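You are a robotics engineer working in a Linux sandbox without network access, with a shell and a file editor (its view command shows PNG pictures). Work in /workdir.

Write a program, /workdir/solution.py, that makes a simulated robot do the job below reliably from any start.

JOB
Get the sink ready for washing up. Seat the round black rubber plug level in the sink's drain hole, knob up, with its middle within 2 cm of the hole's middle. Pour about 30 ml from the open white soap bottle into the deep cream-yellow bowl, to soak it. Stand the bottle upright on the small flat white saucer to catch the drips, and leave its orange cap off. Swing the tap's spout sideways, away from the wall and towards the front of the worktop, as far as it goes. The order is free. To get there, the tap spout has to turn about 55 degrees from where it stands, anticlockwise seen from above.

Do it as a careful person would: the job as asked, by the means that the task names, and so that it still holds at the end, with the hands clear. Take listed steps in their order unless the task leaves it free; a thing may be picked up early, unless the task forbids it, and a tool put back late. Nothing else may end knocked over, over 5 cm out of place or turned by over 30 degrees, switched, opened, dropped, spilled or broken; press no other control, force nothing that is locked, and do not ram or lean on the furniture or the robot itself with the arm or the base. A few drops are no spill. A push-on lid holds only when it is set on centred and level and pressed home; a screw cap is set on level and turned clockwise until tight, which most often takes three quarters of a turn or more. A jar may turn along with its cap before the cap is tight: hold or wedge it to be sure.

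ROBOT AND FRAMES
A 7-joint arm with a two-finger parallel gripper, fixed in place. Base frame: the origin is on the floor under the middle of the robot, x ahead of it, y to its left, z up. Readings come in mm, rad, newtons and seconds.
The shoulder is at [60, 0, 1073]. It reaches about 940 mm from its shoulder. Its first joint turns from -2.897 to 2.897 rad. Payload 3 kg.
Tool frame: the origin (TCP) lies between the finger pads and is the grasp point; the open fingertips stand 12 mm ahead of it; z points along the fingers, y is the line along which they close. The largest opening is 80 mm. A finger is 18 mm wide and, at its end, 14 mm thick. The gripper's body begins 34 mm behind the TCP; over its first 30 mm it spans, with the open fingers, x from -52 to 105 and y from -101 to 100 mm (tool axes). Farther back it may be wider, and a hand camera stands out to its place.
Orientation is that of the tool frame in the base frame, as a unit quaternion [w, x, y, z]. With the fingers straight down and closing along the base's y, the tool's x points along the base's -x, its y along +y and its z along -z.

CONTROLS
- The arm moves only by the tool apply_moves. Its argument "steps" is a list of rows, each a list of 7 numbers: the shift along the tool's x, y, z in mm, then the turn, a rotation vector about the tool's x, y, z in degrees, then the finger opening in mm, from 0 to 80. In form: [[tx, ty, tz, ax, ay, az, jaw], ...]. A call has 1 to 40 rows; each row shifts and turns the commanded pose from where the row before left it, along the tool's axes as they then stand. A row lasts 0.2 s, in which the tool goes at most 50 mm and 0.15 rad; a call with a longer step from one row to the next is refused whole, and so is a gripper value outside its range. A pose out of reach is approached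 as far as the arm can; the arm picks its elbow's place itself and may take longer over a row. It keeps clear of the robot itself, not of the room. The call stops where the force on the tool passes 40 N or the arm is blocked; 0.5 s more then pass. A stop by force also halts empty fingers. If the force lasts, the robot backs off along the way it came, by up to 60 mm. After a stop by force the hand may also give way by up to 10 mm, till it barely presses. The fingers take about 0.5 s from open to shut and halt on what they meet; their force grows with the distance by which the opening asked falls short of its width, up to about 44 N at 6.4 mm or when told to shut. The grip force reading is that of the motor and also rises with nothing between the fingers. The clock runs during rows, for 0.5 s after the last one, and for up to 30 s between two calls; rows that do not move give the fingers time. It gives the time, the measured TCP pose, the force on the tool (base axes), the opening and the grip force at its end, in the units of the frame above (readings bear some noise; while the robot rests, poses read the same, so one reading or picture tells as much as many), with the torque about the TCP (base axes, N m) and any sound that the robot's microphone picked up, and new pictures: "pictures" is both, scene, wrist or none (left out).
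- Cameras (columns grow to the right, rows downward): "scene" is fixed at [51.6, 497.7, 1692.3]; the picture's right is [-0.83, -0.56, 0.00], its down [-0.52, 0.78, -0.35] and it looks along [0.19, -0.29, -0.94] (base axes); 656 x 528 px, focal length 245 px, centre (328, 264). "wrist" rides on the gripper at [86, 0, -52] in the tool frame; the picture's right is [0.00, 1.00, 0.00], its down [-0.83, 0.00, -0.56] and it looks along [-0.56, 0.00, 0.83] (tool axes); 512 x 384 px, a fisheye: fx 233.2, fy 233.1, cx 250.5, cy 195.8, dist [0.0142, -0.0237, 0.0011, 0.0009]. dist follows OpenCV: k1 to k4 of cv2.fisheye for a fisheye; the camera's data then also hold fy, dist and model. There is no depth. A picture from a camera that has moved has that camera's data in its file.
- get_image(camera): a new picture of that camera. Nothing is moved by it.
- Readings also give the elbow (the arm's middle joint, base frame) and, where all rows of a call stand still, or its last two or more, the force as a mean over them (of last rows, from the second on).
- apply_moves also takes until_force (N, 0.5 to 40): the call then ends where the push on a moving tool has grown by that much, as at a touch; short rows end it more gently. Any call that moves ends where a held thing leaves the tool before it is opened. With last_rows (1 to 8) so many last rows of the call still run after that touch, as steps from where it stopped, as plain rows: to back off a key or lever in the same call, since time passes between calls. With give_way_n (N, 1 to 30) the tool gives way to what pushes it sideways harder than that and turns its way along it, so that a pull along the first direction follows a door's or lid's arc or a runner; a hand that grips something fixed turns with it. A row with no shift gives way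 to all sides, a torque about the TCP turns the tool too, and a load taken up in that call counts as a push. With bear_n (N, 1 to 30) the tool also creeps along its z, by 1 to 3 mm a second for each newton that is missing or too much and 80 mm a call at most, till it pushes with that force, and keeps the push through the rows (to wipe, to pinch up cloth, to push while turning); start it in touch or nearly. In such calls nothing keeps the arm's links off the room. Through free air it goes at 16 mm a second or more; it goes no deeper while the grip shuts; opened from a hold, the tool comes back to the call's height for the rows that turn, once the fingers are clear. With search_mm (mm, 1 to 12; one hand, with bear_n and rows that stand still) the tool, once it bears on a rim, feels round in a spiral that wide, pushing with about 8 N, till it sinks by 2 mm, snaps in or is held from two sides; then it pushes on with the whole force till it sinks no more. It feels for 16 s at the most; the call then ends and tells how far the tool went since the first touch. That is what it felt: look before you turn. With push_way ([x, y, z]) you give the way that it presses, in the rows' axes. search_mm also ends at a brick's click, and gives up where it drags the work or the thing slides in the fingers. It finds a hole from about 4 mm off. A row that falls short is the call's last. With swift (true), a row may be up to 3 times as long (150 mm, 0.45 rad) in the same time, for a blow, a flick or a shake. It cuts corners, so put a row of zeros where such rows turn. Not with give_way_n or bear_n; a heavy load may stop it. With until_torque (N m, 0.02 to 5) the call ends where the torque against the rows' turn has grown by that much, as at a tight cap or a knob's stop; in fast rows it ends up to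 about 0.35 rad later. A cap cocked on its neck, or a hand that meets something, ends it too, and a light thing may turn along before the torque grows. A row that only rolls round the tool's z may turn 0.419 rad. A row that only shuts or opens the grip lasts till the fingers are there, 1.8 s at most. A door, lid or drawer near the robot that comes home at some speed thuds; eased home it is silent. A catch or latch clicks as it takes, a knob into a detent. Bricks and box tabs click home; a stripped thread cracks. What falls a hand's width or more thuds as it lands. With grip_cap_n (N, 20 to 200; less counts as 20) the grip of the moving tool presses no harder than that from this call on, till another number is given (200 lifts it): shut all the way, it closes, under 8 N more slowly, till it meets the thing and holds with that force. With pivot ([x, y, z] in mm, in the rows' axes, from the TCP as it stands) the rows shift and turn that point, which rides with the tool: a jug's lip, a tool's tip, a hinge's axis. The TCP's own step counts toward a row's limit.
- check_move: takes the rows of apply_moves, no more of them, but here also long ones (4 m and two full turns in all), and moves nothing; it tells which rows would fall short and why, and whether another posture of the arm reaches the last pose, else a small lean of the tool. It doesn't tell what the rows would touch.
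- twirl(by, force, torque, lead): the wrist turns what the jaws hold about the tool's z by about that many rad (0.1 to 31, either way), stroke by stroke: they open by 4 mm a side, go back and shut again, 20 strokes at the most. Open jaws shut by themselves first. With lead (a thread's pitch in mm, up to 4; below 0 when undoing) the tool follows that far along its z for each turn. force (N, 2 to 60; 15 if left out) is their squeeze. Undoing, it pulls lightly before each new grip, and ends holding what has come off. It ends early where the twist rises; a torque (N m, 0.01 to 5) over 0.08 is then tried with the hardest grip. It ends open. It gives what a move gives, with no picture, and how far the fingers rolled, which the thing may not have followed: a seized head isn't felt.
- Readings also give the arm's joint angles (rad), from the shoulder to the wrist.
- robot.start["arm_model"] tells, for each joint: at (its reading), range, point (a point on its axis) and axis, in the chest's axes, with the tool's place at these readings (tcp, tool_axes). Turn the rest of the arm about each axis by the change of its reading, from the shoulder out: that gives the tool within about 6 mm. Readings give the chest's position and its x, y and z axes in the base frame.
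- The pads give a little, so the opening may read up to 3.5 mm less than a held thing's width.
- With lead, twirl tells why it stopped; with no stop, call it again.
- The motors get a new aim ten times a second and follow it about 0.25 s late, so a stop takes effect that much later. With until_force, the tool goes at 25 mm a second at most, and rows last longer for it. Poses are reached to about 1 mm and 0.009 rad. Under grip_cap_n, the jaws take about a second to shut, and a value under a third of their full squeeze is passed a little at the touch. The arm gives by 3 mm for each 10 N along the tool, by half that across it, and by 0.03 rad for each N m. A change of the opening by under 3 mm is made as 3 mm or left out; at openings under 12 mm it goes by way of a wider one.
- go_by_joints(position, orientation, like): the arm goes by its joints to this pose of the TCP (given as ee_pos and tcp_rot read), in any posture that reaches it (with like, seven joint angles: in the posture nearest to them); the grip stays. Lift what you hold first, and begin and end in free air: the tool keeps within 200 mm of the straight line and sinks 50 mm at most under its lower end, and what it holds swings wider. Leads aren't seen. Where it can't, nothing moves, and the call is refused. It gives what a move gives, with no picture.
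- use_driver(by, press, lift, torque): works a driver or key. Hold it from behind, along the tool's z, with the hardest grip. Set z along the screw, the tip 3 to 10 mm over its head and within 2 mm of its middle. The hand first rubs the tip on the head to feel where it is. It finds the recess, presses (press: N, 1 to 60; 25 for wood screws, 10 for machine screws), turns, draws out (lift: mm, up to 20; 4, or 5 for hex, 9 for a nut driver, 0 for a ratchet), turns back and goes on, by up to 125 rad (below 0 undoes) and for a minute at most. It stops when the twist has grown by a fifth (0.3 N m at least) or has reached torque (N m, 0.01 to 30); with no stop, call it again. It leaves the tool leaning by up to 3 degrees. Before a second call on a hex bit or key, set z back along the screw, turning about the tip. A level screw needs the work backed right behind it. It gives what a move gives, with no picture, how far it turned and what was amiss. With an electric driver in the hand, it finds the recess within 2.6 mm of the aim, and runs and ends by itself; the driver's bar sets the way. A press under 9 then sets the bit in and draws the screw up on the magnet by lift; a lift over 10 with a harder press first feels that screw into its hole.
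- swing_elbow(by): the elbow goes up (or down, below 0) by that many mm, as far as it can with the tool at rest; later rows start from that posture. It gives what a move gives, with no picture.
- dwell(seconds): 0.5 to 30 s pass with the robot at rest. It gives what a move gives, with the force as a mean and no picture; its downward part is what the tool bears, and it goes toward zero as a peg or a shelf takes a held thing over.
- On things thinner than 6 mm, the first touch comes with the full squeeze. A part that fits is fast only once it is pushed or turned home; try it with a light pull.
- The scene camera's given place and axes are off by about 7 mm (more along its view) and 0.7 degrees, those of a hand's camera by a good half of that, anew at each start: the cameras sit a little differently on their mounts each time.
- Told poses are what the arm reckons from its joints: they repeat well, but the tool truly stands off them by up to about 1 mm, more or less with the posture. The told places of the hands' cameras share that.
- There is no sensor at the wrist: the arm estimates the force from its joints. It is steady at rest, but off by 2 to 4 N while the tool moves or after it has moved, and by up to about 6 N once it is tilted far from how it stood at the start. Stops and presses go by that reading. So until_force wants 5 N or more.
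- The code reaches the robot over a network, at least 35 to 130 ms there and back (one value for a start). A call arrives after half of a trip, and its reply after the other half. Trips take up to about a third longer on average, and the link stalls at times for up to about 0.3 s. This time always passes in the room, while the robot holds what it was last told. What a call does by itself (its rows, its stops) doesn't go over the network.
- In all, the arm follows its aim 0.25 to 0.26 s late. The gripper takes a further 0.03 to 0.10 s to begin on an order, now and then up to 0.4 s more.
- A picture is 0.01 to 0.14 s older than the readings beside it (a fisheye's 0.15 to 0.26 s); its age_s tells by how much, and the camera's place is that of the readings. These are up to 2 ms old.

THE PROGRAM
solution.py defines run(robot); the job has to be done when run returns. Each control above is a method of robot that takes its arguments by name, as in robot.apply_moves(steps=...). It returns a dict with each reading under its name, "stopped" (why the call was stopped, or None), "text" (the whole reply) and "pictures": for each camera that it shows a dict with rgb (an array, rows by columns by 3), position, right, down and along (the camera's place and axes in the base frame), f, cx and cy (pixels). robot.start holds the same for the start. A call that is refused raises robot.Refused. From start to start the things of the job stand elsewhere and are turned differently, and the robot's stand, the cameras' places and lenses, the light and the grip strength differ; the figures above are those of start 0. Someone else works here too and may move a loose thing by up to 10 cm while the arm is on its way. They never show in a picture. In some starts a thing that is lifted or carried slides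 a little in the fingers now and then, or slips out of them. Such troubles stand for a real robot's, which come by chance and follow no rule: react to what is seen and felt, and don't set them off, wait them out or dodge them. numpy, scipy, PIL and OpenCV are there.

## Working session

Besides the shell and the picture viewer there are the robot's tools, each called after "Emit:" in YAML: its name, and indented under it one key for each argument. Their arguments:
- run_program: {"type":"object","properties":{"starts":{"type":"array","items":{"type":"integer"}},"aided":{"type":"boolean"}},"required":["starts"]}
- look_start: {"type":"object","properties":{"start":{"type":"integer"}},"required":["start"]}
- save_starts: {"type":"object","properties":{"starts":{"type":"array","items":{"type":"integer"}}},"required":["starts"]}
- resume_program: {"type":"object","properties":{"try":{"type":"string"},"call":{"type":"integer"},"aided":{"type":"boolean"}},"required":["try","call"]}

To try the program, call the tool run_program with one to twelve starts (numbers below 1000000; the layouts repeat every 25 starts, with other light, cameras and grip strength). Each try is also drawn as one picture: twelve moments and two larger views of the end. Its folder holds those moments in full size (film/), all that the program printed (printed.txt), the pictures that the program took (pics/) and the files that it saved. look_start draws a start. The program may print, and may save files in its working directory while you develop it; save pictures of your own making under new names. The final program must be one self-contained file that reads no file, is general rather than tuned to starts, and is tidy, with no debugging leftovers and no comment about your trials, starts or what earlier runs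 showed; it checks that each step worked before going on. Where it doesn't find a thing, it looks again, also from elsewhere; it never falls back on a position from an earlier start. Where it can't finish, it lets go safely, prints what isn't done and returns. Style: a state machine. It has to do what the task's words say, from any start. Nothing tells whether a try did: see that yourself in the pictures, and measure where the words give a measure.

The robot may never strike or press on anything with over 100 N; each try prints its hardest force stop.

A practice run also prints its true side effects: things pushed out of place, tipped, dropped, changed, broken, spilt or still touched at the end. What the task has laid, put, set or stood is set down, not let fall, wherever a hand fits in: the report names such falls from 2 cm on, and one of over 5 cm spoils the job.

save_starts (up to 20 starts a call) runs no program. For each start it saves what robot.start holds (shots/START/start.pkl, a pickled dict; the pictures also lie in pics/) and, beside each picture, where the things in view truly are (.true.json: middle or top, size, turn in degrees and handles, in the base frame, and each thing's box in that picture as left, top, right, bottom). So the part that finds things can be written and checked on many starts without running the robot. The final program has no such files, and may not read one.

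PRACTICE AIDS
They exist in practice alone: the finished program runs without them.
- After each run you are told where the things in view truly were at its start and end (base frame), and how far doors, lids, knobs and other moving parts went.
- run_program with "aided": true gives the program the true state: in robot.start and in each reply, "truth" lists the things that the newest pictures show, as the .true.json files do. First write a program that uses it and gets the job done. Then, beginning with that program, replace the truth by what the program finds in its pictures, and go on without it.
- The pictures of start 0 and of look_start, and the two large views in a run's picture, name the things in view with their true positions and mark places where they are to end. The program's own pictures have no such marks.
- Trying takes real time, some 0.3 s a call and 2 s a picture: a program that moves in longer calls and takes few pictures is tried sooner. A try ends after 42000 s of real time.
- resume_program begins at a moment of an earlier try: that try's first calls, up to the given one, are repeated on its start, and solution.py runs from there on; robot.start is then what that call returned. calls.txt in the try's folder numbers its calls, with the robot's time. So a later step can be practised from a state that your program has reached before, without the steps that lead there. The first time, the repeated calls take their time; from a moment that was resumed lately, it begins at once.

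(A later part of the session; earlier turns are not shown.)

```bash
cd /workdir && ls && wc -l src/* && cat tools/b.sh && cat src/a_head.py && cat src/f_job.py
```

```text
__pycache__
exp
log.txt
pics
runs
shots
solution.py
solution_A.py
solution_C.py
src
src_A
src_B
src_C
src_v1
start0
tools
view
   43 src/a_head.py
   95 src/b_geom.py
  350 src/c_plan.py
  387 src/d_see.py
  116 src/e_arm.py
  525 src/f_job.py
 1516 total
#!/bin/sh
cd /workdir; python - "$@" <<'P'
import sys
parts=[open('src/%s.py'%f).read().strip('\n') for f in ('a_head','b_geom','c_plan','d_see','e_arm','f_job')]+[open(f).read().strip('\n') for f in sys.argv[1:]]
open('solution.py','w').write('\n\n\n'.join(parts)+'\n')
P
python -m py_compile solution.py
"""Gets the sink ready for washing up: soap into the bowl, bottle onto the saucer, plug in, spout round.

All places are in the sink's frame, which is found in the pictures: its origin lies on the floor under the
drain, x points to the wall, y away from the drainer and z up. Lengths are in mm and poses are 4 x 4 matrices.
The pose of a loose thing is that of the middle of its foot; a grip is the tool's pose in the thing's frame.
"""
from collections import namedtuple
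from contextlib import suppress

import cv2
import numpy as np
from numpy.linalg import inv, norm
from scipy.optimize import least_squares
from scipy.spatial.transform import Rotation

X, Y, Z = np.eye(3)

# The kitchen.
WORKTOP, PLATE, BASIN_FLOOR, PLUG_SEAT = 900.0, 902.0, 749.0, 763.0
FRONT, WALL = -250.0, 355.0
PLATE_X, PLATE_Y = (-202.0, 229.5), (-592.6, 205.8)
TAP = np.array([175.0, -176.0, 0.0])
SPOUT = [((0, 0, 1104.5), (167, 0, 1114), 10.9), ((168, 0, 1098), (191, 0, 992), 7.8)]  # At heading 0 from the tap.
SPOUT_BACK, SPOUT_FRONT = 105.0, 190.0
LEVER = [((175, -176, 930), (130, -215, 988), 22), ((130, -215, 998), (88, -251, 1003), 10),
         ((88, -251, 1003), (60, -274, 975), 10)]
CUPBOARDS = [((-25, -520, 1510), (400, 440, 2000)), ((-150, -1700, 1500), (400, -1000, 2000))]
KETTLE = ((221.0, -865.0, WORKTOP), 105, 250)
POST = np.array([(-162.0, 160.0, 740.0), (-162.0, 160.0, 1800.0)])  # On the robot's table, in the base frame.

# The loose things, as stacks of (radius, height).
OUTLINES = {'bottle': [(30, 128), (20, 188)], 'bowl': [(70, 59)], 'saucer': [(62, 10)],
            'plug': [(32, 9), (11, 27)], 'cap': [(19, 16)]}
MOUTH_HEIGHT, MOUTH_RADIUS = 188.0, 14.0
SAUCER_FLOOR = 8.0
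KNOB_HEIGHT = 24.0
UPSET_HEIGHT = 26.0  # Of the middle of the plug's disc, when the plug lies on its knob.


class Setback(Exception):
    """A step did not go as planned."""


# ---------------------------------------------------------------------------------------------- the job

SOAP = 30.0
GOALS = {'soap': 'pouring the soap into the bowl', 'bottle': 'standing the bottle on the saucer',
         'plug': 'seating the plug', 'spout': 'swinging the spout to the front'}
NEEDS = {'soap': {'bottle', 'bowl'}, 'bottle': {'bottle', 'saucer'}, 'plug': {'plug'}, 'spout': set()}
TRIES = 8

# The likeness from which a thing counts as found, and points that span what it hides.
FOUND = {'bottle': 0.36, 'bowl': 0.5, 'saucer': 0.5, 'cap': 0.45, 'plug': 0.52, 'spout': 0.42}
HULLS = {'bottle': np.vstack([circle(17, MOUTH_HEIGHT), circle(19, 171), circle(30, 125), circle(30)]),
         'bowl': np.vstack([circle(68, 57), circle(35)]), 'plug': np.vstack([circle(33), circle(33, 6)])}

# How far a thing may sit from its grip: ahead, aside and up, and turned between the pads.
STANDING = [(-7, 7), (-5, 5), (-7, 7), (0, 0)]
CARRIED = {'bottle': [(0, 0), (-4.5, 4.5), (-27, 3), (-24, 18)], 'plug': [(-6, 6), (-3, 1), (-6, 3), (0, 0)]}


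class Job:
    """The state machine. Each state returns the next one, or raises a Setback, which leads to recover."""

    def __init__(self, robot):
        self.robot = robot
        self.room = Room(robot.start['pictures']['scene']['position'])
        self.arm = Arm(robot, self.room)
        self.planner, self.things = self.arm.planner, self.room.things
        self.first_views = [self.arm.view(picture) for picture in robot.start['pictures'].values()]
        self.sink_known = self.surveyed = self.black_chrome = False
        self.poured = self.seated = self.swung = False
        self.goal = self.name = None  # The goal at hand and the thing to take for it.
        self.plan = self.purpose = None  # How to take it, and the state that follows.
        self.order, self.tries = list(GOALS), dict.fromkeys([None, *GOALS], 0)
        self.moves_aside = {'bottle': 0, 'plug': 0}
        self.plug_sent = False  # Whether the plug was last on its way to the drain.
        self.upset, self.knob_heading = False, None  # Whether the plug lies on its knob, and how.
        self.grip = self.first_grip = self.first_width = None  # How the held thing sits, and how it sat at first.

    def run(self):
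        state = self.find_sink
        while state and self.tries[None] < TRIES:
            try:
                state = state()
            except (Setback, self.robot.Refused) as setback:
                print(f'{state.__name__}: {setback}')
                self.tries[None] += self.goal is None
                state = self.recover
        self.let_go()
        print('\n'.join('Not done: ' + GOALS[goal] for goal in self.undone()) or 'All done.')

    def undone(self):
        stood = NEEDS['bottle'] <= set(self.things) and norm((self.things['bottle'] - self.things['saucer'])[:2]) < 14
        done = {'soap': self.poured, 'bottle': stood, 'plug': self.seated, 'spout': self.swung}
        return [goal for goal in self.order if not done[goal]]

    def again(self, state, reason):
        """Goes back to a state, as long as the goal has tries left."""
        if self.tries[self.goal] >= TRIES:
            raise Setback(reason)
        print(f'Once more: {reason}.')
        self.tries[self.goal] += 1
        return state

    # ------------------------------------------------------------------------------------------ states

    def find_sink(self):
        """Finds the sink roughly, and rolls the hand for other views until it does."""
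        self.room.frame = np.eye(4)
        self.room.mounts = {camera: np.eye(4) for camera in self.room.mounts}
        roll = -np.sign(self.arm.joints[6]) * 0.9 * np.eye(7)[6]
        for _ in range(4):
            frame, fit = sink_guess(self.first_views)
            if fit > 0.4:
                self.room.frame = frame
                settle_sink(self.room, self.first_views, (16, 8, 4))
                return self.survey
            self.arm.go(self.planner.tool((self.arm.joints + roll)[None]))
            self.first_views += [self.arm.look(), self.arm.look('scene')]
        print("The sink isn't to be seen.")
        return None

    def survey(self):
        """Looks over the sink from above and places everything; from elsewhere too while something is missing."""
        self.goal, views, missing = None, [], ['spout', *GROUNDS]
        self.arm.grip(80)
        for swerve in np.roll((0, 35, -35), max(self.tries.values()) // 3):  # Setbacks call for other views.
            views += [self.arm.look() for poses in lookouts(swerve) if self.arm.reach(poses)]
            views.append(self.arm.look('scene'))
            if not self.sink_known:
                self.first_views += views
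                if settle_sink(self.room, self.first_views, (12, 6, 3, 2, 2)) < 0.6:
                    raise Setback("the sink's edges don't fit the pictures")
                self.sink_known, self.black_chrome = True, chrome_is_black(views)
            missing = [name for name in missing if not self.find(name, views)]
            if set(missing) <= {'cap'}:
                break
        for name in missing:
            self.things.pop(name, None)
        self.seated &= 'plug' not in missing
        self.surveyed = True
        return self.choose

    def choose(self):
        """Picks the next goal. The job ends when a fresh survey leaves none that can be reached."""
        for self.goal in self.undone():
            if self.tries[self.goal] < TRIES and NEEDS[self.goal] <= set(self.things):
                self.tries[self.goal] += 1
                self.surveyed = False
                self.name = 'bottle' if self.goal == 'soap' else self.goal
                return self.swing_spout if self.goal == 'spout' else self.plan_grasp
        return None if self.surveyed else self.survey

    def plan_grasp(self):
        """Plans the grasp for the goal, or one that first moves the thing to where it is easier to take."""
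        best, headings = np.inf, np.arange(-180, 180, 7.5)
        if self.name == 'plug' and self.upset:
            headings = HEADINGS if self.knob_heading is None else self.knob_heading + np.array([-6, 0, 6])
        for penalty, hold, tasks, purpose in self.options():
            plan = self.planner.pick(self.arm.joints, hold, tasks, headings) if best > penalty + 16 else None
            if plan and plan.cost + penalty < best:
                best, self.plan, self.purpose = plan.cost + penalty, plan, purpose
        if best == np.inf:
            self.order.sort(key=lambda goal: goal == self.goal)  # The other goals may clear the way.
            raise Setback(f'no grasp of the {self.name} is in reach')
        return self.close_in

    def close_in(self):
        """Brings the open hand round the thing in stages, and starts over if the thing has been moved."""
        name, hold, planned, trail = self.name, self.plan.hold, self.things[self.name], []
        self.arm.grip(hold.opening)
        self.arm.travel(self.plan.hover)
        for stage in range(1, APPROACH_KEYS):
            trail.append(self.arm.tool)
            seen = self.plug_astray() or self.refind(name, [self.arm.look()])
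            if not seen or norm(self.things[name] - planned) > 12:
                self.arm.go(trail[::-1], 25)
                if not self.refind(name, [self.arm.look(), self.arm.look('scene')], 130):
                    raise Setback(f'the {name} is no longer where it was')
                return self.again(self.plan_grasp, f'the {name} has been moved')
            grasp = upright(self.things[name], self.plan.heading) @ self.plan.grip
            self.arm.go([approach(hold, grasp)[stage]], 20, until_force=15 if stage == APPROACH_KEYS - 1 else None)
        return self.grasp

    def grasp(self):
        """Shuts the fingers, checks what they hold and lifts it off."""
        name, hold, grip = self.name, self.plan.hold, self.plan.grip
        if name == 'bottle' and held_grip(name, self.arm.look(), grip, STANDING)[1] < 0.25:
            raise Setback("the bottle isn't between the fingers")
        self.plug_sent &= name != 'plug'
        self.arm.grip(0)
        self.arm.rest(0.5)
        if abs(self.arm.width - hold.width) > 4.5:
            raise Setback(f'the fingers have shut to {self.arm.width:.0f} mm, which is not on the {name}')
        if hold is BY_BODY:
            grip = held_grip(name, self.arm.look(), grip, STANDING)[0]
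        self.grip, self.first_grip, self.first_width = grip, grip, self.arm.width
        self.arm.go([shift(z=14) @ self.arm.tool], 7)
        self.check_grip()
        return self.purpose

    def move_clear(self):
        """Puts the held thing down on a free spot of the drainer, and turns an upset plug over on the way."""
        self.moves_aside[self.name] += 1
        self.put_aside()
        views = self.release()
        return self.choose if self.plan.hold is not BY_RIM and self.refind(self.name, views) else self.survey

    def pour(self):
        """Tilts the bottle over the bowl until the soap is at its neck, then tips it out in small doses."""
        routes = pour_routes(self.things['bowl'])
        number = self.start_route(routes, release=False)
        pouring = Pouring(self, POUR_HEADINGS[number], POUR_SIDES[number])
        try:
            self.poured = pouring.prime() and pouring.dose()
        finally:
            pouring.right()
        if self.poured:
            self.goal = 'bottle'
            return self.stand_bottle if 'saucer' in self.things else self.move_clear
        if not self.refind('bowl', pouring.views + [self.arm.look('scene')], 130):
            raise Setback('the bowl is no longer where it was')
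        return self.again(self.pour, 'the bowl has been moved')

    def stand_bottle(self):
        """Sets the bottle down in the middle of the saucer."""
        routes, doubting = self.goal_routes(), self.tries['bottle'] < TRIES / 2
        above, over = routes[self.start_route(routes)]
        if doubting and self.saucer_gone():
            return self.again(self.follow_saucer, 'the saucer has been moved')
        height = self.lower(over) - self.things['saucer'][2]
        if doubting and abs(height - SAUCER_FLOOR) > 5:
            self.carry([above])
            return self.again(self.follow_saucer, "the saucer isn't under the bottle")
        self.things['bottle'] = self.things['saucer'] + SAUCER_FLOOR * Z
        views = self.release()
        if not self.refind('bottle', views):
            raise Setback("the bottle isn't standing where it was put")
        self.hide_things(views, ['bottle'])
        if not self.refind('saucer', views, 130) or 'bottle' in self.undone():
            raise Setback("the bottle isn't in the middle of the saucer")
        return self.choose

    def follow_saucer(self):
        """Takes the bottle aside to see where the saucer is now."""
        here = self.arm.tool @ inv(self.grip)
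        self.start_route(stack([here @ shift(*combinations([-80, 0], [-220, 220]), 30)] * 2), release=False)
        if not self.refind('saucer', [self.check_grip(), self.past_load(self.arm.look('scene'))], 130):
            raise Setback('the saucer is no longer where it was')
        return self.stand_bottle

    def seat_plug(self):
        """Takes the plug down to the drain, which it sights on the way, and seats it."""
        routes, views, self.plug_sent = self.goal_routes(), [], True
        route = routes[self.start_route(routes)]
        for key in route[-4:-1]:
            self.carry([key])
            views.append(self.check_grip())
        drain, fit = search_near('black drain' if self.black_chrome else 'drain', views, BASIN_FLOOR * Z, 8, 1)
        drain = drain[:2] if fit > 0.35 else (0, 0)  # Where the chrome mirrors the hand, the sink's edges place it.
        if abs(self.lower(shift(*drain) @ route[-1]) - PLUG_SEAT) > 6:
            raise Setback("the plug doesn't come down on the drain")
        self.things['plug'] = vectors(*drain, PLUG_SEAT)
        views = self.release()
        if darkness(upright(self.things['plug']), views) < 0.5:
            raise Setback("the plug isn't seen in the drain")
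        knob = knob_at_drain(views)
        self.seated = norm(knob - drain) < 8.5
        if self.seated:
            return self.choose
        self.things['plug'] = vectors(*knob, PLUG_SEAT - 4)
        return self.again(self.plan_grasp, 'the plug has tipped in the drain')

    def swing_spout(self):
        """Takes the spout between loose fingers and leads it round until it meets its stop."""
        if self.room.spout is None:
            raise Setback("the spout isn't to be seen")
        routes, grips = spout_routes(self.room.spout)
        q, which = self.planner.postures(routes[:, 0], 20)
        cost = self.planner.follow(q, interpolate(routes[which], 30, 15), 70, 'spout', lenient=False)[0]
        cost += self.planner.effort(q - self.arm.joints) + 4 * np.abs(grips[which, 2, 1])
        if not np.isfinite(cost).any():
            raise Setback('the spout is out of reach')
        grip = grips[which[cost.argmin()]]
        self.arm.grip(70)
        self.arm.travel(q[cost.argmin()])
        self.arm.go([upright(TAP, self.room.spout) @ grip], 20, until_force=15)
        self.arm.grip(0)
        self.arm.rest(0.5)
        if not 16 < self.arm.width < 28:
            raise Setback(f'the fingers have shut to {self.arm.width:.0f} mm, which is not on the spout')
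        self.arm.grip(self.arm.width + 7)
        for force in (12, 22, 32):
            arc = upright(TAP, np.linspace(self.room.spout, SPOUT_FRONT + 12, 20)[1:])
            stopped = self.arm.feel(arc @ grip, force, 4)
            self.room.spout = heading_of(self.arm.tool @ inv(grip)) % 360
            self.swung = stopped and self.room.spout > SPOUT_FRONT - 1.5
            if self.swung:
                break
        self.room.spout = min(self.room.spout, SPOUT_FRONT)
        self.arm.grip(70)
        self.arm.go([self.arm.tool @ shift(z=-80)], 20)
        if not self.swung:
            raise Setback("the spout hasn't come to its stop")
        return self.choose

    def recover(self):
        """Gets the hand empty and clear after a setback, and has everything looked for anew."""
        self.goal = None
        if not self.sink_known:
            return self.find_sink
        self.arm.rest(1.0)
        if self.holding() and not self.over_free_ground():
            with suppress(Setback):
                self.put_aside()
        self.let_go()
        with suppress(Setback):
            self.arm.withdraw(warily=True)
        return self.survey

    # ------------------------------------------------------------------------------------------ looking

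    def find(self, name, views):
        """Places the spout or a loose thing anew by some views, and tells whether they show it."""
        if name == 'spout':
            heading, fit = spout_heading(views)
            if fit > FOUND[name]:
                self.room.spout, self.swung = heading, self.swung and heading > SPOUT_FRONT - 5
            return fit > FOUND[name]
        if name == 'plug':
            return self.find_plug(views)
        place, fit = seek(name, views)
        if name == 'bottle' and 'saucer' in self.things:
            floor = self.things['saucer'] + SAUCER_FLOOR * Z
            on_saucer, its_fit = search_near(name, views, floor, 36)
            if its_fit > fit or norm(place - floor) < 40:
                place, fit = on_saucer, its_fit
        if fit > FOUND[name]:
            self.things[name] = place
        return fit > FOUND[name]

    def find_plug(self, views):
        """Seeks the plug at the drain and, unless it is known to sit there, upright or upset anywhere else."""
        if self.seated and darkness(upright(self.things['plug']), views) > 0.4:
            return True
        plug, fit = plug_in_drain(views, self.black_chrome)
        best = fit + 0.15 * self.plug_sent  # The drain's rim blurs the edges of a plug in it.
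        self.things['plug'] = place_of(plug @ shift(z=KNOB_HEIGHT)) - KNOB_HEIGHT * Z
        self.seated, self.upset = best > FOUND['plug'] and norm(self.things['plug'][:2]) < 9, False
        self.hide_things(views, ['bottle', 'bowl'])
        for upset, heading in [(False, None), (True, None), *((True, heading) for heading in HEADINGS[::2])]:
            attitude = upset_attitude(heading) if upset else np.eye(4)
            place, fit = seek('plug', views, best_likeness if self.black_chrome else likeness, attitude)
            if fit > best and norm(place[:2]) > 20 and darkness(upright(place) @ attitude, views) > 0.3:
                best, self.things['plug'] = fit, place
                self.seated, self.upset, self.knob_heading = False, upset, heading
            if best > 0.75 and not self.upset:
                break
        return best > FOUND['plug']

    def refind(self, name, views, reach=24):
        """Corrects a thing's place by some views, and tells whether they show it within reach of the last one."""
        place, fit = search_near(name, views, self.things[name], reach)
        found = fit > (0.2 if norm(place - self.things[name]) < 7 else min(FOUND[name], 0.45))
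        if found:
            self.things[name] = place
        return found

    def hide_things(self, views, names):
        for view in views:
            for name in set(names) & set(self.things):
                view.hide(self.things[name] + HULLS[name])

    def past_load(self, view):
        """The view without the part that the held thing hides."""
        view.hide(transform(self.arm.tool @ inv(self.grip), HULLS[self.name]))
        return view

    def saucer_gone(self):
        """Whether the scene camera has the saucer's place in view and doesn't see it there."""
        view, place = self.past_load(self.arm.look('scene')), self.things['saucer']
        if view.agreement(edges_of('saucer', upright(place), view))[1] < 0.4:
            return False
        seen, fit = search_near('saucer', [view], place, 24)
        return fit < 0.35 or norm(seen - place) > 16

    # ------------------------------------------------------------------------------------------ handling

    def holding(self):
        return self.grip is not None and self.arm.width > 10

    def check_grip(self, after=0.5):
        """Corrects the grip by a look at the held thing, and returns the view past it."""
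        view, hold = self.arm.look(after=after), self.plan.hold
        _, y, z = place_of(self.arm.tool)
        if self.arm.width < self.first_width - 4:
            raise Setback(f'the {self.name} has slipped')
        if hold is BY_BODY or (hold is BY_KNOB and y > -100 and z > 860):  # Lower down, the steel mirrors the plug.
            grip, fit = held_grip(self.name, view, self.first_grip, CARRIED[self.name])
            if fit > (0.3 if hold is BY_BODY else 0.42):
                self.grip = grip
        if self.goal == 'soap' and self.tries['soap'] < TRIES / 2 and self.grip[2, 3] > self.first_grip[2, 3] + 8:
            raise Setback('the bottle has slid too far down to pour well')
        return self.past_load(view)

    def plug_astray(self):
        """Whether the thing at hand is a plug that lies upset or in the basin, where only a survey can place it."""
        return self.name == 'plug' and (self.upset or self.things['plug'][2] < PLATE - 50)

    def options(self):
        """The ways to go about the goal, best first: a penalty, a hold, what has to follow and the state for it."""
        if self.plug_astray():
            holds = [BY_RIM] if self.upset else [BY_KNOB, BY_KNOB_ASLANT]
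            return [(0, hold, [(self.clear_routes(hold), True)], self.move_clear) for hold in holds]
        to_goal = [(self.goal_routes(), True)] if self.name == 'plug' or 'saucer' in self.things else []
        if self.goal == 'soap':
            to_bowl = [(pour_routes(self.things['bowl']), False)]
            options = [(0, BY_BODY, to_bowl + to_goal, self.pour), (60, BY_BODY, to_bowl, self.pour)]
        elif self.goal == 'bottle':
            options = [(0, BY_BODY, to_goal, self.stand_bottle), (5, BY_NECK, to_goal, self.stand_bottle)]
        else:
            options = [(0, BY_KNOB, to_goal, self.seat_plug)]
        moves, hold = self.moves_aside[self.name], BY_NECK if self.name == 'bottle' else BY_KNOB_ASLANT
        if moves < 3:
            options.append((10 + 90 * moves, hold, [(self.clear_routes(hold), True)], self.move_clear))
        return sorted(options, key=lambda option: option[0])

    def goal_routes(self):
        """The routes of the thing at hand to where it is to end."""
        if self.name == 'bottle':
            return put_routes(self.things['saucer'] + SAUCER_FLOOR * Z, CARRY_HEIGHTS[:1])
        return drain_routes()

    def clear_routes(self, hold):
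        routes = free_routes(self.room, hold.name)
        return routes @ TURN_OVER if hold is BY_RIM else routes

    def carry(self, keys):
        self.arm.go(keys, 30, 6, self.grip)

    def start_route(self, routes, release=True):
        """Carries the held thing to the start of the best route, and returns that route's number."""
        cost = self.planner.carry(self.arm.joints[None], self.grip[None], self.plan.hold, routes, release)[0][0]
        if not np.isfinite(cost).any():
            raise Setback(f'no free way for the {self.name}')
        for key in lead_in(self.arm.tool @ inv(self.grip), routes[cost.argmin(), 0])[1:]:
            if not np.allclose(key, self.arm.tool @ inv(self.grip), atol=0.02 + 4 * np.eye(4)[3]):
                self.carry([key])
                self.check_grip()
        return cost.argmin()

    def lower(self, over):
        """Lowers the held thing by way of a pose until it is borne, and returns the height of its foot."""
        self.arm.go([over], 20, 6, self.grip)
        self.check_grip()
        self.carry([over])
        if not self.arm.feel([shift(z=-SET_DOWN - 18) @ self.arm.tool], 7):
            raise Setback(f'nothing bears the {self.name}')
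        return (self.arm.tool @ inv(self.grip))[2, 3]

    def put_aside(self):
        routes = self.clear_routes(self.plan.hold)
        over = routes[self.start_route(routes), -1]
        self.lower(over)
        self.things[self.name] = vectors(*place_of(over)[:2], PLATE)

    def release(self):
        """Opens the hand, draws it back and returns the views on the way."""
        self.arm.grip(self.plan.hold.opening)
        self.grip, views = None, []
        for _ in range(2):
            self.arm.go([self.arm.tool @ shift(z=-WITHDRAWAL / 2)], 20)
            views.append(self.arm.look())
        return views

    def over_free_ground(self):
        """Whether the held thing can be set down straight below: on the counter, or the plug in the basin."""
        x, y, z = place_of(self.arm.tool @ inv(self.grip))
        beside = self.room.distance(vectors(x, y, PLATE + 8), self.name, np.inf) > OUTLINES[self.name][0][0] + 3
        return z < PLATE - 20 or (beside and x > FRONT + 45 and y < -215)

    def let_go(self):
        """Sets down what the hand still holds, and opens it."""
        if self.holding():
            self.arm.feel([shift(z=-230) @ self.arm.tool], 7, 4)
        self.arm.grip(max(self.arm.jaw, 44 if self.name == 'plug' and self.arm.width < 40 else 80))
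        self.grip = None


class Pouring:
    """Works the held bottle over the bowl, with the lip over the bowl's middle at every tilt."""

    def __init__(self, job, heading, side):
        self.job, self.arm, self.heading, self.side = job, job.arm, heading, side
        self.bowl, self.grip = job.things['bowl'], job.grip
        self.tilt, self.soap, self.views = 0.0, 0.0, []

    def pose(self, tilt):
        return pouring_pose(self.bowl, self.heading, self.side, tilt)

    def tip(self, tilt):
        keys = self.pose(np.linspace(self.tilt, tilt, 2 + int(abs(tilt - self.tilt) / 8))[1:])
        self.tilt = tilt
        self.arm.go(keys, 25, 4, self.grip)

    def watch(self, after):
        """Looks into the bowl and notes the soap in it. Returns the view, or None if the bowl isn't under the lip."""
        view = self.job.check_grip(after)
        near = upright(search_near('bowl', [view], self.bowl, 12, 1.5)[0])
        bowl = refine('bowl', [view], lambda values: near @ shift(*values), [4, 4, 6])
        fit, seen = view.agreement(edges_of('bowl', bowl, view), 1.5)
        if seen > 0.1 and fit < 0.45 * seen:
            return None
        self.soap = soap_in_bowl(view, place_of(bowl) if seen > 0.1 else self.bowl)
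        return view

    def prime(self):
        """Tilts until the soap runs into the neck. Tells whether the bowl has stayed in its place."""
        dry = None
        for tilt in [50, *np.arange(62, 71, 4), *np.arange(72, 100, 1.5)]:
            self.tip(tilt)
            view = self.watch(0.8)
            if not view:
                return False
            self.grip = self.job.grip
            warmth = neck_warmth(view, self.arm.tool @ inv(self.grip), self.side)
            if dry is None:
                dry, before = warmth, self.soap
            elif warmth < dry - 0.25 or self.soap > before + 3:
                return True
        raise Setback('no soap comes')

    def dose(self):
        """Dips the bottle briefly, a little deeper while little comes, until the bowl holds enough.

        The thick soap may heap up for some dips before the pool widens, so the yield of those dips is reckoned.
        """
        depth, deepest, heaped = self.tilt, max(self.tilt + 14, 98), 0.0
        while self.soap < SOAP - 2.5 and self.soap + heaped < SOAP:
            if depth > deepest:
                raise Setback('too little soap comes')
            before, self.tilt = self.soap, depth - 3
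            rows, portion = (5, 3.5) if before < SOAP / 2 else (3, 2.3)
            stopped = self.arm.run(self.pose(np.array([depth] * rows + [self.tilt])) @ self.grip)
            if stopped:
                raise Setback(stopped)
            if not self.watch(1.0):
                return False
            unchanged = self.soap < before + 2
            heaped = heaped + portion if unchanged and self.soap > 4 else 0.0
            depth += 0.3 * unchanged if self.soap else 0.8
            if tilt_of(self.grip @ inv(self.job.grip)) > 3:  # The bottle has turned between the pads.
                self.grip, depth, heaped = self.job.grip, depth - 2.5, heaped - 4 * portion
        print(f'Poured about {self.soap + max(heaped, 0):.0f} ml.')
        return True

    def right(self):
        """Stands the bottle up again, with pauses for the lip to drain, and keeps the views of the bowl on the way."""
        for tilt in (self.tilt - 7, 62, 45):
            if 0 < tilt < self.tilt:
                self.tip(tilt)
                self.views.append(self.job.past_load(self.arm.look(after=1.5)))
        self.tip(0)


def run(robot):
    Job(robot).run()
```

```bash
cd /workdir && cat src/d_see.py
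```

```text
# ---------------------------------------------------------------------------------------------- pictures

class View:
    """One picture. Its layers are logarithms, so that a step in them doesn't depend on the exposure."""

    def __init__(self, picture, room, tool, balls):
        self.room, self.lens, self.tool = room, picture, tool
        self.name = 'wrist' if picture.get('model') == 'fisheye' else 'scene'
        axes = np.transpose([picture['right'], picture['down'], picture['along']])
        self.told = pose(Rotation.from_matrix(axes).as_matrix(), picture['position'])
        colour = np.log(cv2.GaussianBlur(picture['rgb'].astype(np.float32), (0, 0), 0.7) + 12)
        self.layers = {'light': colour.mean(2), 'warm': colour[..., 0] - colour[..., 2], 'red': colour[..., 0]}
        self.clear = self.unblocked(*balls)
        self.rises = {}

    @property
    def camera(self):
        return inv(self.room.frame) @ self.told @ self.room.mounts[self.name]

    def unblocked(self, centres, radii):
        """The part of the picture that lies within the lens's circle and that the balls don't hide."""
        rows, columns = self.layers['light'].shape
        u, v = np.meshgrid(np.arange(1.5, columns, 4) - self.lens['cx'], np.arange(1.5, rows, 4) - self.lens['cy'])
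        out = np.hypot(u, v) / self.lens['f'] + 1e-9
        angle = out if self.name == 'wrist' else np.arctan(out)
        rays = vectors(u, v, out * self.lens['f'] / np.tan(angle))
        centres = transform(inv(self.camera), centres)
        edge = np.sqrt(np.maximum((centres ** 2).sum(1) - radii ** 2, 1))
        clear = (rays / norm(rays, axis=-1, keepdims=True) @ centres.T < edge).all(-1) & (angle < 1.07)
        return cv2.resize(clear.astype(np.float32), (columns, rows))

    def project(self, points, camera=None):
        x, y, z = np.moveaxis(transform(inv(self.camera if camera is None else camera), points), -1, 0)
        if self.name == 'wrist':
            out = np.hypot(x, y) + 1e-9
            angle = np.minimum(np.arctan2(out, z), 1.5)
            scale = angle * np.polyval([*self.lens['dist'][::-1], 1], angle ** 2) / out
        else:
            scale = 1 / np.maximum(z, 1e-3)
        return np.stack([self.lens['cx'] + self.lens['f'] * scale * x,
                         self.lens['cy'] + self.lens.get('fy', self.lens['f']) * scale * y], -1)

    def hide(self, points):
        """Leaves out what lies behind a convex thing."""
        cover = np.zeros_like(self.clear)
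        cv2.fillConvexPoly(cover, cv2.convexHull(self.project(points).reshape(-1, 2).astype(np.int32)), 1)
        self.clear = self.clear * (1 - cv2.dilate(cover, np.ones((7, 7))))

    def sees(self, pixels):
        return sample(self.clear, pixels) > 0.9

    def rise(self, layer, blur):
        """The direction in which a layer rises, of length 1 at a clear edge and 0 where it is even."""
        if (layer, blur) not in self.rises:
            slope = np.dstack(np.gradient(cv2.GaussianBlur(self.layers[layer], (0, 0), blur))[::-1])
            self.rises[layer, blur] = slope / np.hypot(norm(slope, axis=2, keepdims=True), 0.027 / np.sqrt(blur))
        return self.rises[layer, blur]

    def agreement(self, edges, blur=0.8):
        """For edges (layer, points): how much of them has the layer rising to its right, and how much is in view."""
        total, seen = [], []
        for layer, points in edges:
            pixels = self.project(points)
            seen.append(self.sees(pixels))
            total.append((sample(self.rise(layer, blur), pixels) * right_of(pixels)).sum(-1) * seen[-1])
        return np.concatenate(total, -1).mean(-1), np.concatenate(seen, -1).mean(-1)

    def sharpness(self, pixels):
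        """How clearly the light changes across a curve at each of its pixels, either way."""
        return np.abs((sample(self.rise('light', 0.8), pixels) * right_of(pixels)).sum(-1))

    def snap(self, layer, pixels, reach):
        """The steepest rise within reach of each pixel of an edge: its place, direction and weight."""
        across, offsets = right_of(pixels), np.arange(-reach - 1, reach + 1.1, 0.25)
        line = pixels[:, None] + offsets[:, None] * across[:, None]
        levels = sample(self.layers[layer], line)
        slope = np.maximum(levels[:, 8:] - levels[:, :-8], 0) * np.exp(-(offsets[4:-4] / reach) ** 2 / 2)
        peak = slope.max(1)
        near = np.abs(offsets[4:-4] - offsets[4:-4][slope.argmax(1), None]) < 2
        shares = np.maximum(slope - 0.6 * peak[:, None], 0) * near + 1e-9
        offset = shares @ offsets[4:-4] / shares.sum(1)
        return pixels + offset[:, None] * across, across, self.sees(line).all(1) * peak / (peak + 0.06)


def sample(image, pixels):
    flat = np.clip(pixels, -9, 9999).reshape(-1, 2).astype(np.float32)
    block = np.pad(flat, ((0, -len(flat) % 1024), (0, 0))).reshape(-1, 1024, 2)
    values = cv2.remap(image, block, None, cv2.INTER_LINEAR)
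    return values.reshape((-1,) + image.shape[2:])[:len(flat)].reshape(pixels.shape[:-1] + image.shape[2:])


def right_of(pixels):
    """Unit vectors to the right of a curve in a picture."""
    along = np.gradient(pixels, axis=-2)
    return along[..., ::-1] * (-1, 1) / (norm(along, axis=-1, keepdims=True) + 1e-9)


def fit_edges(curves, spreads, reaches):
    """The parameters, near 0 within their spreads, that lay curves (view, layer, pixels) on edges in their pictures."""
    best = np.zeros(len(spreads))
    for reach in reaches:
        targets, across, weights = map(np.concatenate, zip(*[view.snap(layer, pixels, reach)
                                                             for view, layer, pixels in curves(best)]))

        def misses(values):
            off = ((np.concatenate([pixels for _, _, pixels in curves(values)]) - targets) * across).sum(1)
            softened = np.sign(off) * np.sqrt(np.log1p((off * 4 / reach) ** 2)) * reach / 4
            return np.r_[weights * softened, values / spreads]

        best = least_squares(misses, best, x_scale=spreads, max_nfev=12).x
    return best


def nudge(values):
    """A small change of pose, from three shifts and three turns in degrees."""
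    return pose(rotation_by(np.radians(values[3:])), values[:3])


# ---------------------------------------------------------------------------------------------- finding the sink

def sink_guess(views):
    """The sink's frame, in the views' present one, where a steel plate in a wooden worktop fits best; and how well."""
    cell, half = 12.0, 160
    x, y = np.meshgrid(*[np.arange(-half, half + 1) * cell] * 2)
    wood = np.zeros(x.shape, np.float32)
    for view in views:
        pixels = view.project(vectors(x, y, WORKTOP))
        near = norm(vectors(x, y, WORKTOP) - place_of(view.camera), axis=-1) < 2.6 * (view.camera[2, 3] - WORKTOP)
        warm, light = (sample(view.layers[layer], pixels) for layer in ('warm', 'light'))
        wood += np.tanh(np.minimum(6 * (warm - 0.65), 4 * (light - 4.0))) * view.sees(pixels) * near
    wood, best = np.clip(wood, -1, 1), (-np.inf, None)
    x, y = x[60:-60, 60:-60], y[60:-60, 60:-60]
    for heading in np.arange(-180, 180, 2.0):
        out, along, _ = np.moveaxis(transform(turn(Z, -heading), vectors(x, y, 0)), -1, 0)
        plate = np.maximum(np.abs(out - np.mean(PLATE_X)) - np.ptp(PLATE_X) / 2,
                           np.abs(along - np.mean(PLATE_Y)) - np.ptp(PLATE_Y) / 2)
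        pattern = np.where((plate > 0) & (out > FRONT) & (out < WALL), 1.0, -0.35) * (np.abs(plate - 30) < 130)
        fit = cv2.matchTemplate(wood, (pattern / np.abs(pattern).sum()).astype(np.float32), cv2.TM_CCORR)
        places = vectors(*np.meshgrid(*[np.arange(-60, 61) * cell] * 2), 0)
        fit[transform(turn(Z, -heading), places)[..., 0] < -FRONT] = -1
        if fit.max() > best[0]:
            best = fit.max(), upright(places.reshape(-1, 3)[fit.argmax()], heading)
    return best[1], best[0]


def plate_edges():
    corners = vectors(np.take(PLATE_X, [0, 1, 1, 0, 0]), np.take(PLATE_Y, [0, 0, 1, 1, 0]), PLATE - 0.5)
    return [('warm', a + np.linspace(0.06, 0.94, int(norm(b - a) / 12))[:, None] * (b - a))
            for a, b in zip(corners, corners[1:])]


def settle_sink(room, views, reaches):
    """Corrects the sink's frame and the cameras' mounts by the edges of the plate, and tells how well they fit."""
    edges, frame = plate_edges(), room.frame

    def adopt(values):
        room.frame = frame @ upright((*values[:2], 0), values[2])
        room.mounts = {'wrist': nudge(values[3:9]), 'scene': nudge(values[9:])}

    def curves(values):
        adopt(values)
        return [(view, layer, view.project(points)) for view in views for layer, points in edges]

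    adopt(fit_edges(curves, np.r_[30, 30, 3, [4] * 3, [0.4] * 3, [6] * 3, [0.6] * 3], reaches))
    total, seen = np.sum([view.agreement(edges) for view in views], 0)
    return total / (seen + 0.05)


def sight_balls(jaw):
    """Balls in the tool's frame that cover what the hand hides from its own camera."""
    palm = [(2, y, -53, 22) for y in np.linspace(-85, 85, 18)]
    fingers = [(0, side * (jaw / 2 + out), z, r) for side in (-1, 1)
               for out, z, r in ((6, 4, 13), (8, -8, 14), (16, -20, 15), (20, -32, 17), (8, -34, 14))]
    return np.array(palm + fingers, float)


# ---------------------------------------------------------------------------------------------- finding things

# Arcs (layer, radius, height, from, to, points), in degrees anticlockwise from the side that faces the camera.
# The layer rises outwards across an anticlockwise arc and inwards across a clockwise one.
ARCS = {'bottle': [('warm', 16.1, 171.5, -75, 75, 10), ('warm', 18.7, 170.2, 85, -85, 12),
                   ('light', 14.3, 187.5, -170, 170, 12)],
        'bowl': [('warm', 66.3, 57.3, -175, 175, 36)],
        'saucer': [('warm', 63.0, 20.0, -175, 175, 36)],
        'plug': [('light', 31.5, 1.8, -84, 84, 14), ('light', 31.2, 5.2, 96, 264, 14)],
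        'seated plug': [('light', 31.2, 5.2, 80, 280, 20), ('light', 9.6, 26.5, 175, -175, 14)],
        'plug on black': [('light', 31.5, 1.8, 60, -60, 16), ('light', 8.6, 26.5, -175, 175, 14)],
        'cap': [('warm', 18.2, 0.5, 80, -80, 8), ('warm', 18.5, 13.0, 260, 100, 8)],
        'drain': [('light', 22.6, 0.0, -175, 175, 24), ('light', 19.0, 0.0, 175, -175, 24),
                  ('light', 41.6, 0.5, -175, 175, 24)],
        'black drain': [('light', 41.0, 0.5, -175, 175, 36)],
        'held bottle': [('light', 14.3, 188.0, -175, 175, 30), ('light', 16.0, 188.0, 175, -175, 30),
                        ('warm', 18.7, 170.2, 45, -45, 10)],
        'held plug': [('light', 31.5, 1.8, -80, 80, 30)]}
BOTTLE_FLANKS = [((30.3, 12.0), (30.3, 105.0)), ((30.3, 122.0), (19.2, 158.0))]

# Where each thing is sought, as corners and a height.
COUNTER = ((FRONT, -1050), (320, -170))
GROUNDS = {'bowl': [(*COUNTER, PLATE)], 'saucer': [(*COUNTER, WORKTOP)], 'bottle': [(*COUNTER, PLATE)],
           'cap': [((-180, -570), (210, -200), PLATE)],
           'plug': [((FRONT, -690), (270, -170), PLATE), ((-130, -140), (140, 140), BASIN_FLOOR)]}


def edges_of(name, poses, view):
    """The edges (layer, points) that a thing shows in a view, for each of its poses."""
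    x, y, z = np.moveaxis(transform(inv(poses), place_of(view.camera)[None]), -1, 0)

    def points(radius, height, degrees):
        angle = np.arctan2(y, x) + np.radians(degrees)
        return transform(poses, vectors(radius * np.cos(angle), radius * np.sin(angle), height))

    edges = [(layer, points(radius, height, np.linspace(*span))) for layer, radius, height, *span in ARCS[name]]
    for low, high in BOTTLE_FLANKS if name == 'bottle' else []:
        (radius, height), slope = np.linspace(low, high, 6).T, (high[0] - low[0]) / (high[1] - low[1])
        aside = np.degrees(np.arccos(np.clip((radius + slope * (z - height)) / (np.hypot(x, y) + 1e-6), -1, 1)))
        edges += [('light', points(radius, height, -aside)), ('light', points(radius, height, aside)[..., ::-1, :])]
    return edges


def likeness(name, poses, views, blur=0.8):
    """How well the views show a thing at each pose, from about 0 to 1."""
    total, seen = np.sum([view.agreement(edges_of(name, poses, view), blur) for view in views], 0)
    return total / (seen + 0.2 * np.sqrt(len(views)))


def best_likeness(name, poses, views):
    """The likeness in each camera's best view alone, for a thing that fades into its ground from some sides."""
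    return np.mean([np.max([likeness(name, poses, [view]) for view in views if view.name == camera], 0)
                    for camera in {view.name for view in views}], 0)


def close_likeness(name, poses, views):
    """The likeness in close views, where the plug's knob counts as much as its rim."""
    fit = likeness(name, poses, views)
    return (fit + knob_likeness(place_of(poses), views)) / 2 if name == 'plug' else fit


def knob_likeness(places, views):
    """How well the hand's close views show a plug's knob at each place: a sharp ring, light or dark, on even rubber."""
    rings = np.array([circle(radius, KNOB_HEIGHT, 32) for radius in (8.5, 10)])
    rubber, scores = np.vstack([circle(radius, 6, 24) for radius in (12, 17, 22)]), []
    for view in views:
        if view.name == 'wrist':
            pixels = view.project(places[..., None, None, :] + rings)
            sharpness = (view.sharpness(pixels).max(-2) * view.sees(pixels).all(-2)).mean(-1)
            roughness = norm(sample(view.rise('light', 0.8), view.project(places[..., None, :] + rubber)), axis=-1)
            scores.append(sharpness - 0.8 * np.median(roughness, axis=-1))
    return np.mean(scores, 0)


def search(name, views, low, high, step, rate, attitude=np.eye(4)):
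    """The place between two corners where the views show a thing best, and how well they do."""
    places = vectors(*combinations(*[np.arange(a, b + 0.1, step) for a, b in zip(low, high)]))
    scores = np.concatenate([rate(name, upright(part) @ attitude, views)
                             for part in np.array_split(places, len(places) // 4000 + 1)])
    best = places[scores.argmax()]
    seen = refine(name, views, lambda values: upright(best + (*values, 0)) @ attitude, [4, 4])
    return place_of(seen @ inv(attitude)), rate(name, seen, views)


def search_near(name, views, place, reach, step=2.0):
    return search(name, views, place - (reach, reach, 0), place + (reach, reach, 0), step, close_likeness)


def seek(name, views, rate=likeness, attitude=np.eye(4)):
    """The best place for a thing on all its grounds, and how well the views show it there."""
    return max((search(name, views, (*low, height), (*high, height), 3.0, rate, attitude)
                for low, high, height in GROUNDS[name]), key=lambda found: found[1])


def upset_attitude(heading):
    """How the disc of an upset plug lies: aslant with the knob at a heading or, with none, flat on the knob."""
    slant = np.eye(4) if heading is None else turn(Z, heading) @ turn(Y, -45)
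    return shift(z=UPSET_HEIGHT) @ slant @ shift(z=-3.5)


def refine(name, views, pose_at, spreads, reaches=(4, 2)):
    """The pose, of those that pose_at gives for small parameters, that lays a thing's edges on the pictures."""
    def curves(values):
        return [(view, layer, view.project(points))
                for view in views for layer, points in edges_of(name, pose_at(values), view)]

    return pose_at(fit_edges(curves, np.array(spreads, float), reaches))


def circle(radius, height=0.0, count=48):
    angle = np.linspace(0, 2 * np.pi, count, endpoint=False)
    return vectors(radius * np.cos(angle), radius * np.sin(angle), height)


def held_grip(name, view, grip, spans):
    """How a thing sits in the fingers, and how well that is seen.

    It is sought around a grip, within spans of its shifts ahead, aside and up and of its turn between the pads.
    """
    tool = inv(view.room.frame) @ view.tool

    def pose_at(values):
        ahead, aside, up, pivot = values
        return tool @ turn(Y, pivot) @ inv(grip) @ shift(ahead, aside, up)

    grid = np.array(combinations(*[np.arange(low, high + 0.1, 0.75) for low, high in spans]))
    best = grid[:, (likeness('held ' + name, pose_at(grid), [view], 2.5) - 0.005 * norm(grid, axis=0)).argmax()]
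    spreads = [2 if high > low else 0.2 for low, high in spans]
    seen = refine('held ' + name, [view], lambda values: pose_at(best + values), spreads, (5, 3))
    return inv(seen) @ tool, likeness('held ' + name, seen, [view], 1.5)


def chrome_is_black(views):
    """Whether the chrome mirrors a dark room. The edges of the drain's slots and of the knob are then reversed."""
    return contrast('light', np.array([circle(36, BASIN_FLOOR), circle(50, BASIN_FLOOR)]), views) > 0.5


def plug_in_drain(views, black):
    """The pose of the plug at the drain, where it may have tipped, and how well the views show a dark disc there."""
    def pose_at(values):
        x, y, *tip = values
        return pose(rotation_by(np.radians(vectors(*tip, 0))), vectors(x, y, PLUG_SEAT))

    name, allowance = ('plug on black', 0.1) if black else ('seated plug', 0)
    grid = np.array(combinations(*[np.arange(-18, 18.1, 2)] * 2, *[np.arange(-24, 24.1, 8)] * 2))
    best = grid[:, likeness(name, pose_at(grid), views, 1.5).argmax()]
    seen = refine(name, views, lambda values: pose_at(best + values), [2, 2, 5, 5])
    return seen, (likeness(name, seen, views) + allowance) * (darkness(seen, views) > 0.5)


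def knob_at_drain(views):
    """Where close views show the knob of the plug at the drain."""
    places = vectors(*combinations(*[np.arange(-24, 25)] * 2), PLUG_SEAT)
    return places[knob_likeness(places, views).argmax(), :2]


def contrast(layer, rings, views):
    """How much a layer rises from an inner ring of points to an outer one."""
    steps = []
    for view in views:
        pixels = view.project(rings)
        inner, outer = sample(view.layers[layer], pixels)
        steps += list((outer - inner)[view.sees(pixels).all(0)])
    return np.median(steps or [0])


def darkness(plug, views):
    """How much darker the disc of a plug at a pose is than what lies around it."""
    return contrast('light', transform(plug, np.array([circle(25, 5), circle(52, -10)])), views)


def spout_heading(views):
    """The heading at which the views show both edges of the spout best, and how well they do."""
    headings, total, seen = np.arange(SPOUT_BACK - 10, SPOUT_FRONT + 10, 0.5), 0, 0
    for view in views:
        view.hide(TAP + np.vstack([circle(12, 940), circle(12, 1080)]))
        for a, b, radius in SPOUT:
            axis = transform(upright(TAP, headings), np.linspace(a, b, 17)[4:-1])
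            aside = np.cross(np.gradient(axis, axis=1), axis - place_of(view.camera))
            aside *= radius / norm(aside, axis=-1, keepdims=True)
            pixels = view.project(np.array([axis - aside, axis + aside]))
            edges, in_view = view.sharpness(pixels), view.sees(pixels).all(0)
            total, seen = total + (edges.min(0) * in_view).mean(-1), seen + in_view.mean(-1)
    scores = total / (seen + 0.4)
    return headings[scores.argmax()], scores.max()


# ---------------------------------------------------------------------------------------------- watching the soap

def neck_warmth(view, bottle, side):
    """How warm in colour the low side of the tilted bottle's neck is; it drops as the blue soap runs in."""
    angle, height = combinations(np.radians(side + np.arange(-24, 25, 6)), np.arange(166, 185, 2))
    wall = transform(bottle, vectors(MOUTH_RADIUS * np.cos(angle), MOUTH_RADIUS * np.sin(angle), height))
    return np.percentile(sample(view.layers['warm'], view.project(wall)), 15)


def soap_in_bowl(view, bowl):
    """The soap in the bowl in ml, from the radius of the strongest ring that is darker and bluer inside."""
    radii = np.arange(12, 58, 0.5)
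    pixels = view.project(bowl + 14 * Z + radii[:, None, None] * circle(1, count=72))
    red, warm, seen = sample(view.layers['red'], pixels), sample(view.layers['warm'], pixels), view.sees(pixels)
    radii, seen = radii[2:-2], seen[4:] & seen[:-4]
    steps = np.clip(np.minimum(red[4:] - red[:-4], 2 * (warm[4:] - warm[:-4])), 0, 1)
    steps = (steps * seen).sum(1) / (seen.sum(1) + 6)
    if steps.max() < 0.14:
        return 0.0
    shares = np.maximum(steps - 0.6 * steps.max(), 0) * (np.abs(radii - radii[steps.argmax()]) < 3)
    radius = np.average(radii, weights=shares)
    if contrast('warm', bowl + np.array([circle(radius - 9, 14), circle(radius + 4, 14)]), [view]) < 0.48:
        radius -= 4.2  # A pool that looks pale has a wide, thin fringe.
    return max(2.6 * (radius - 29.6), 1.0)
```

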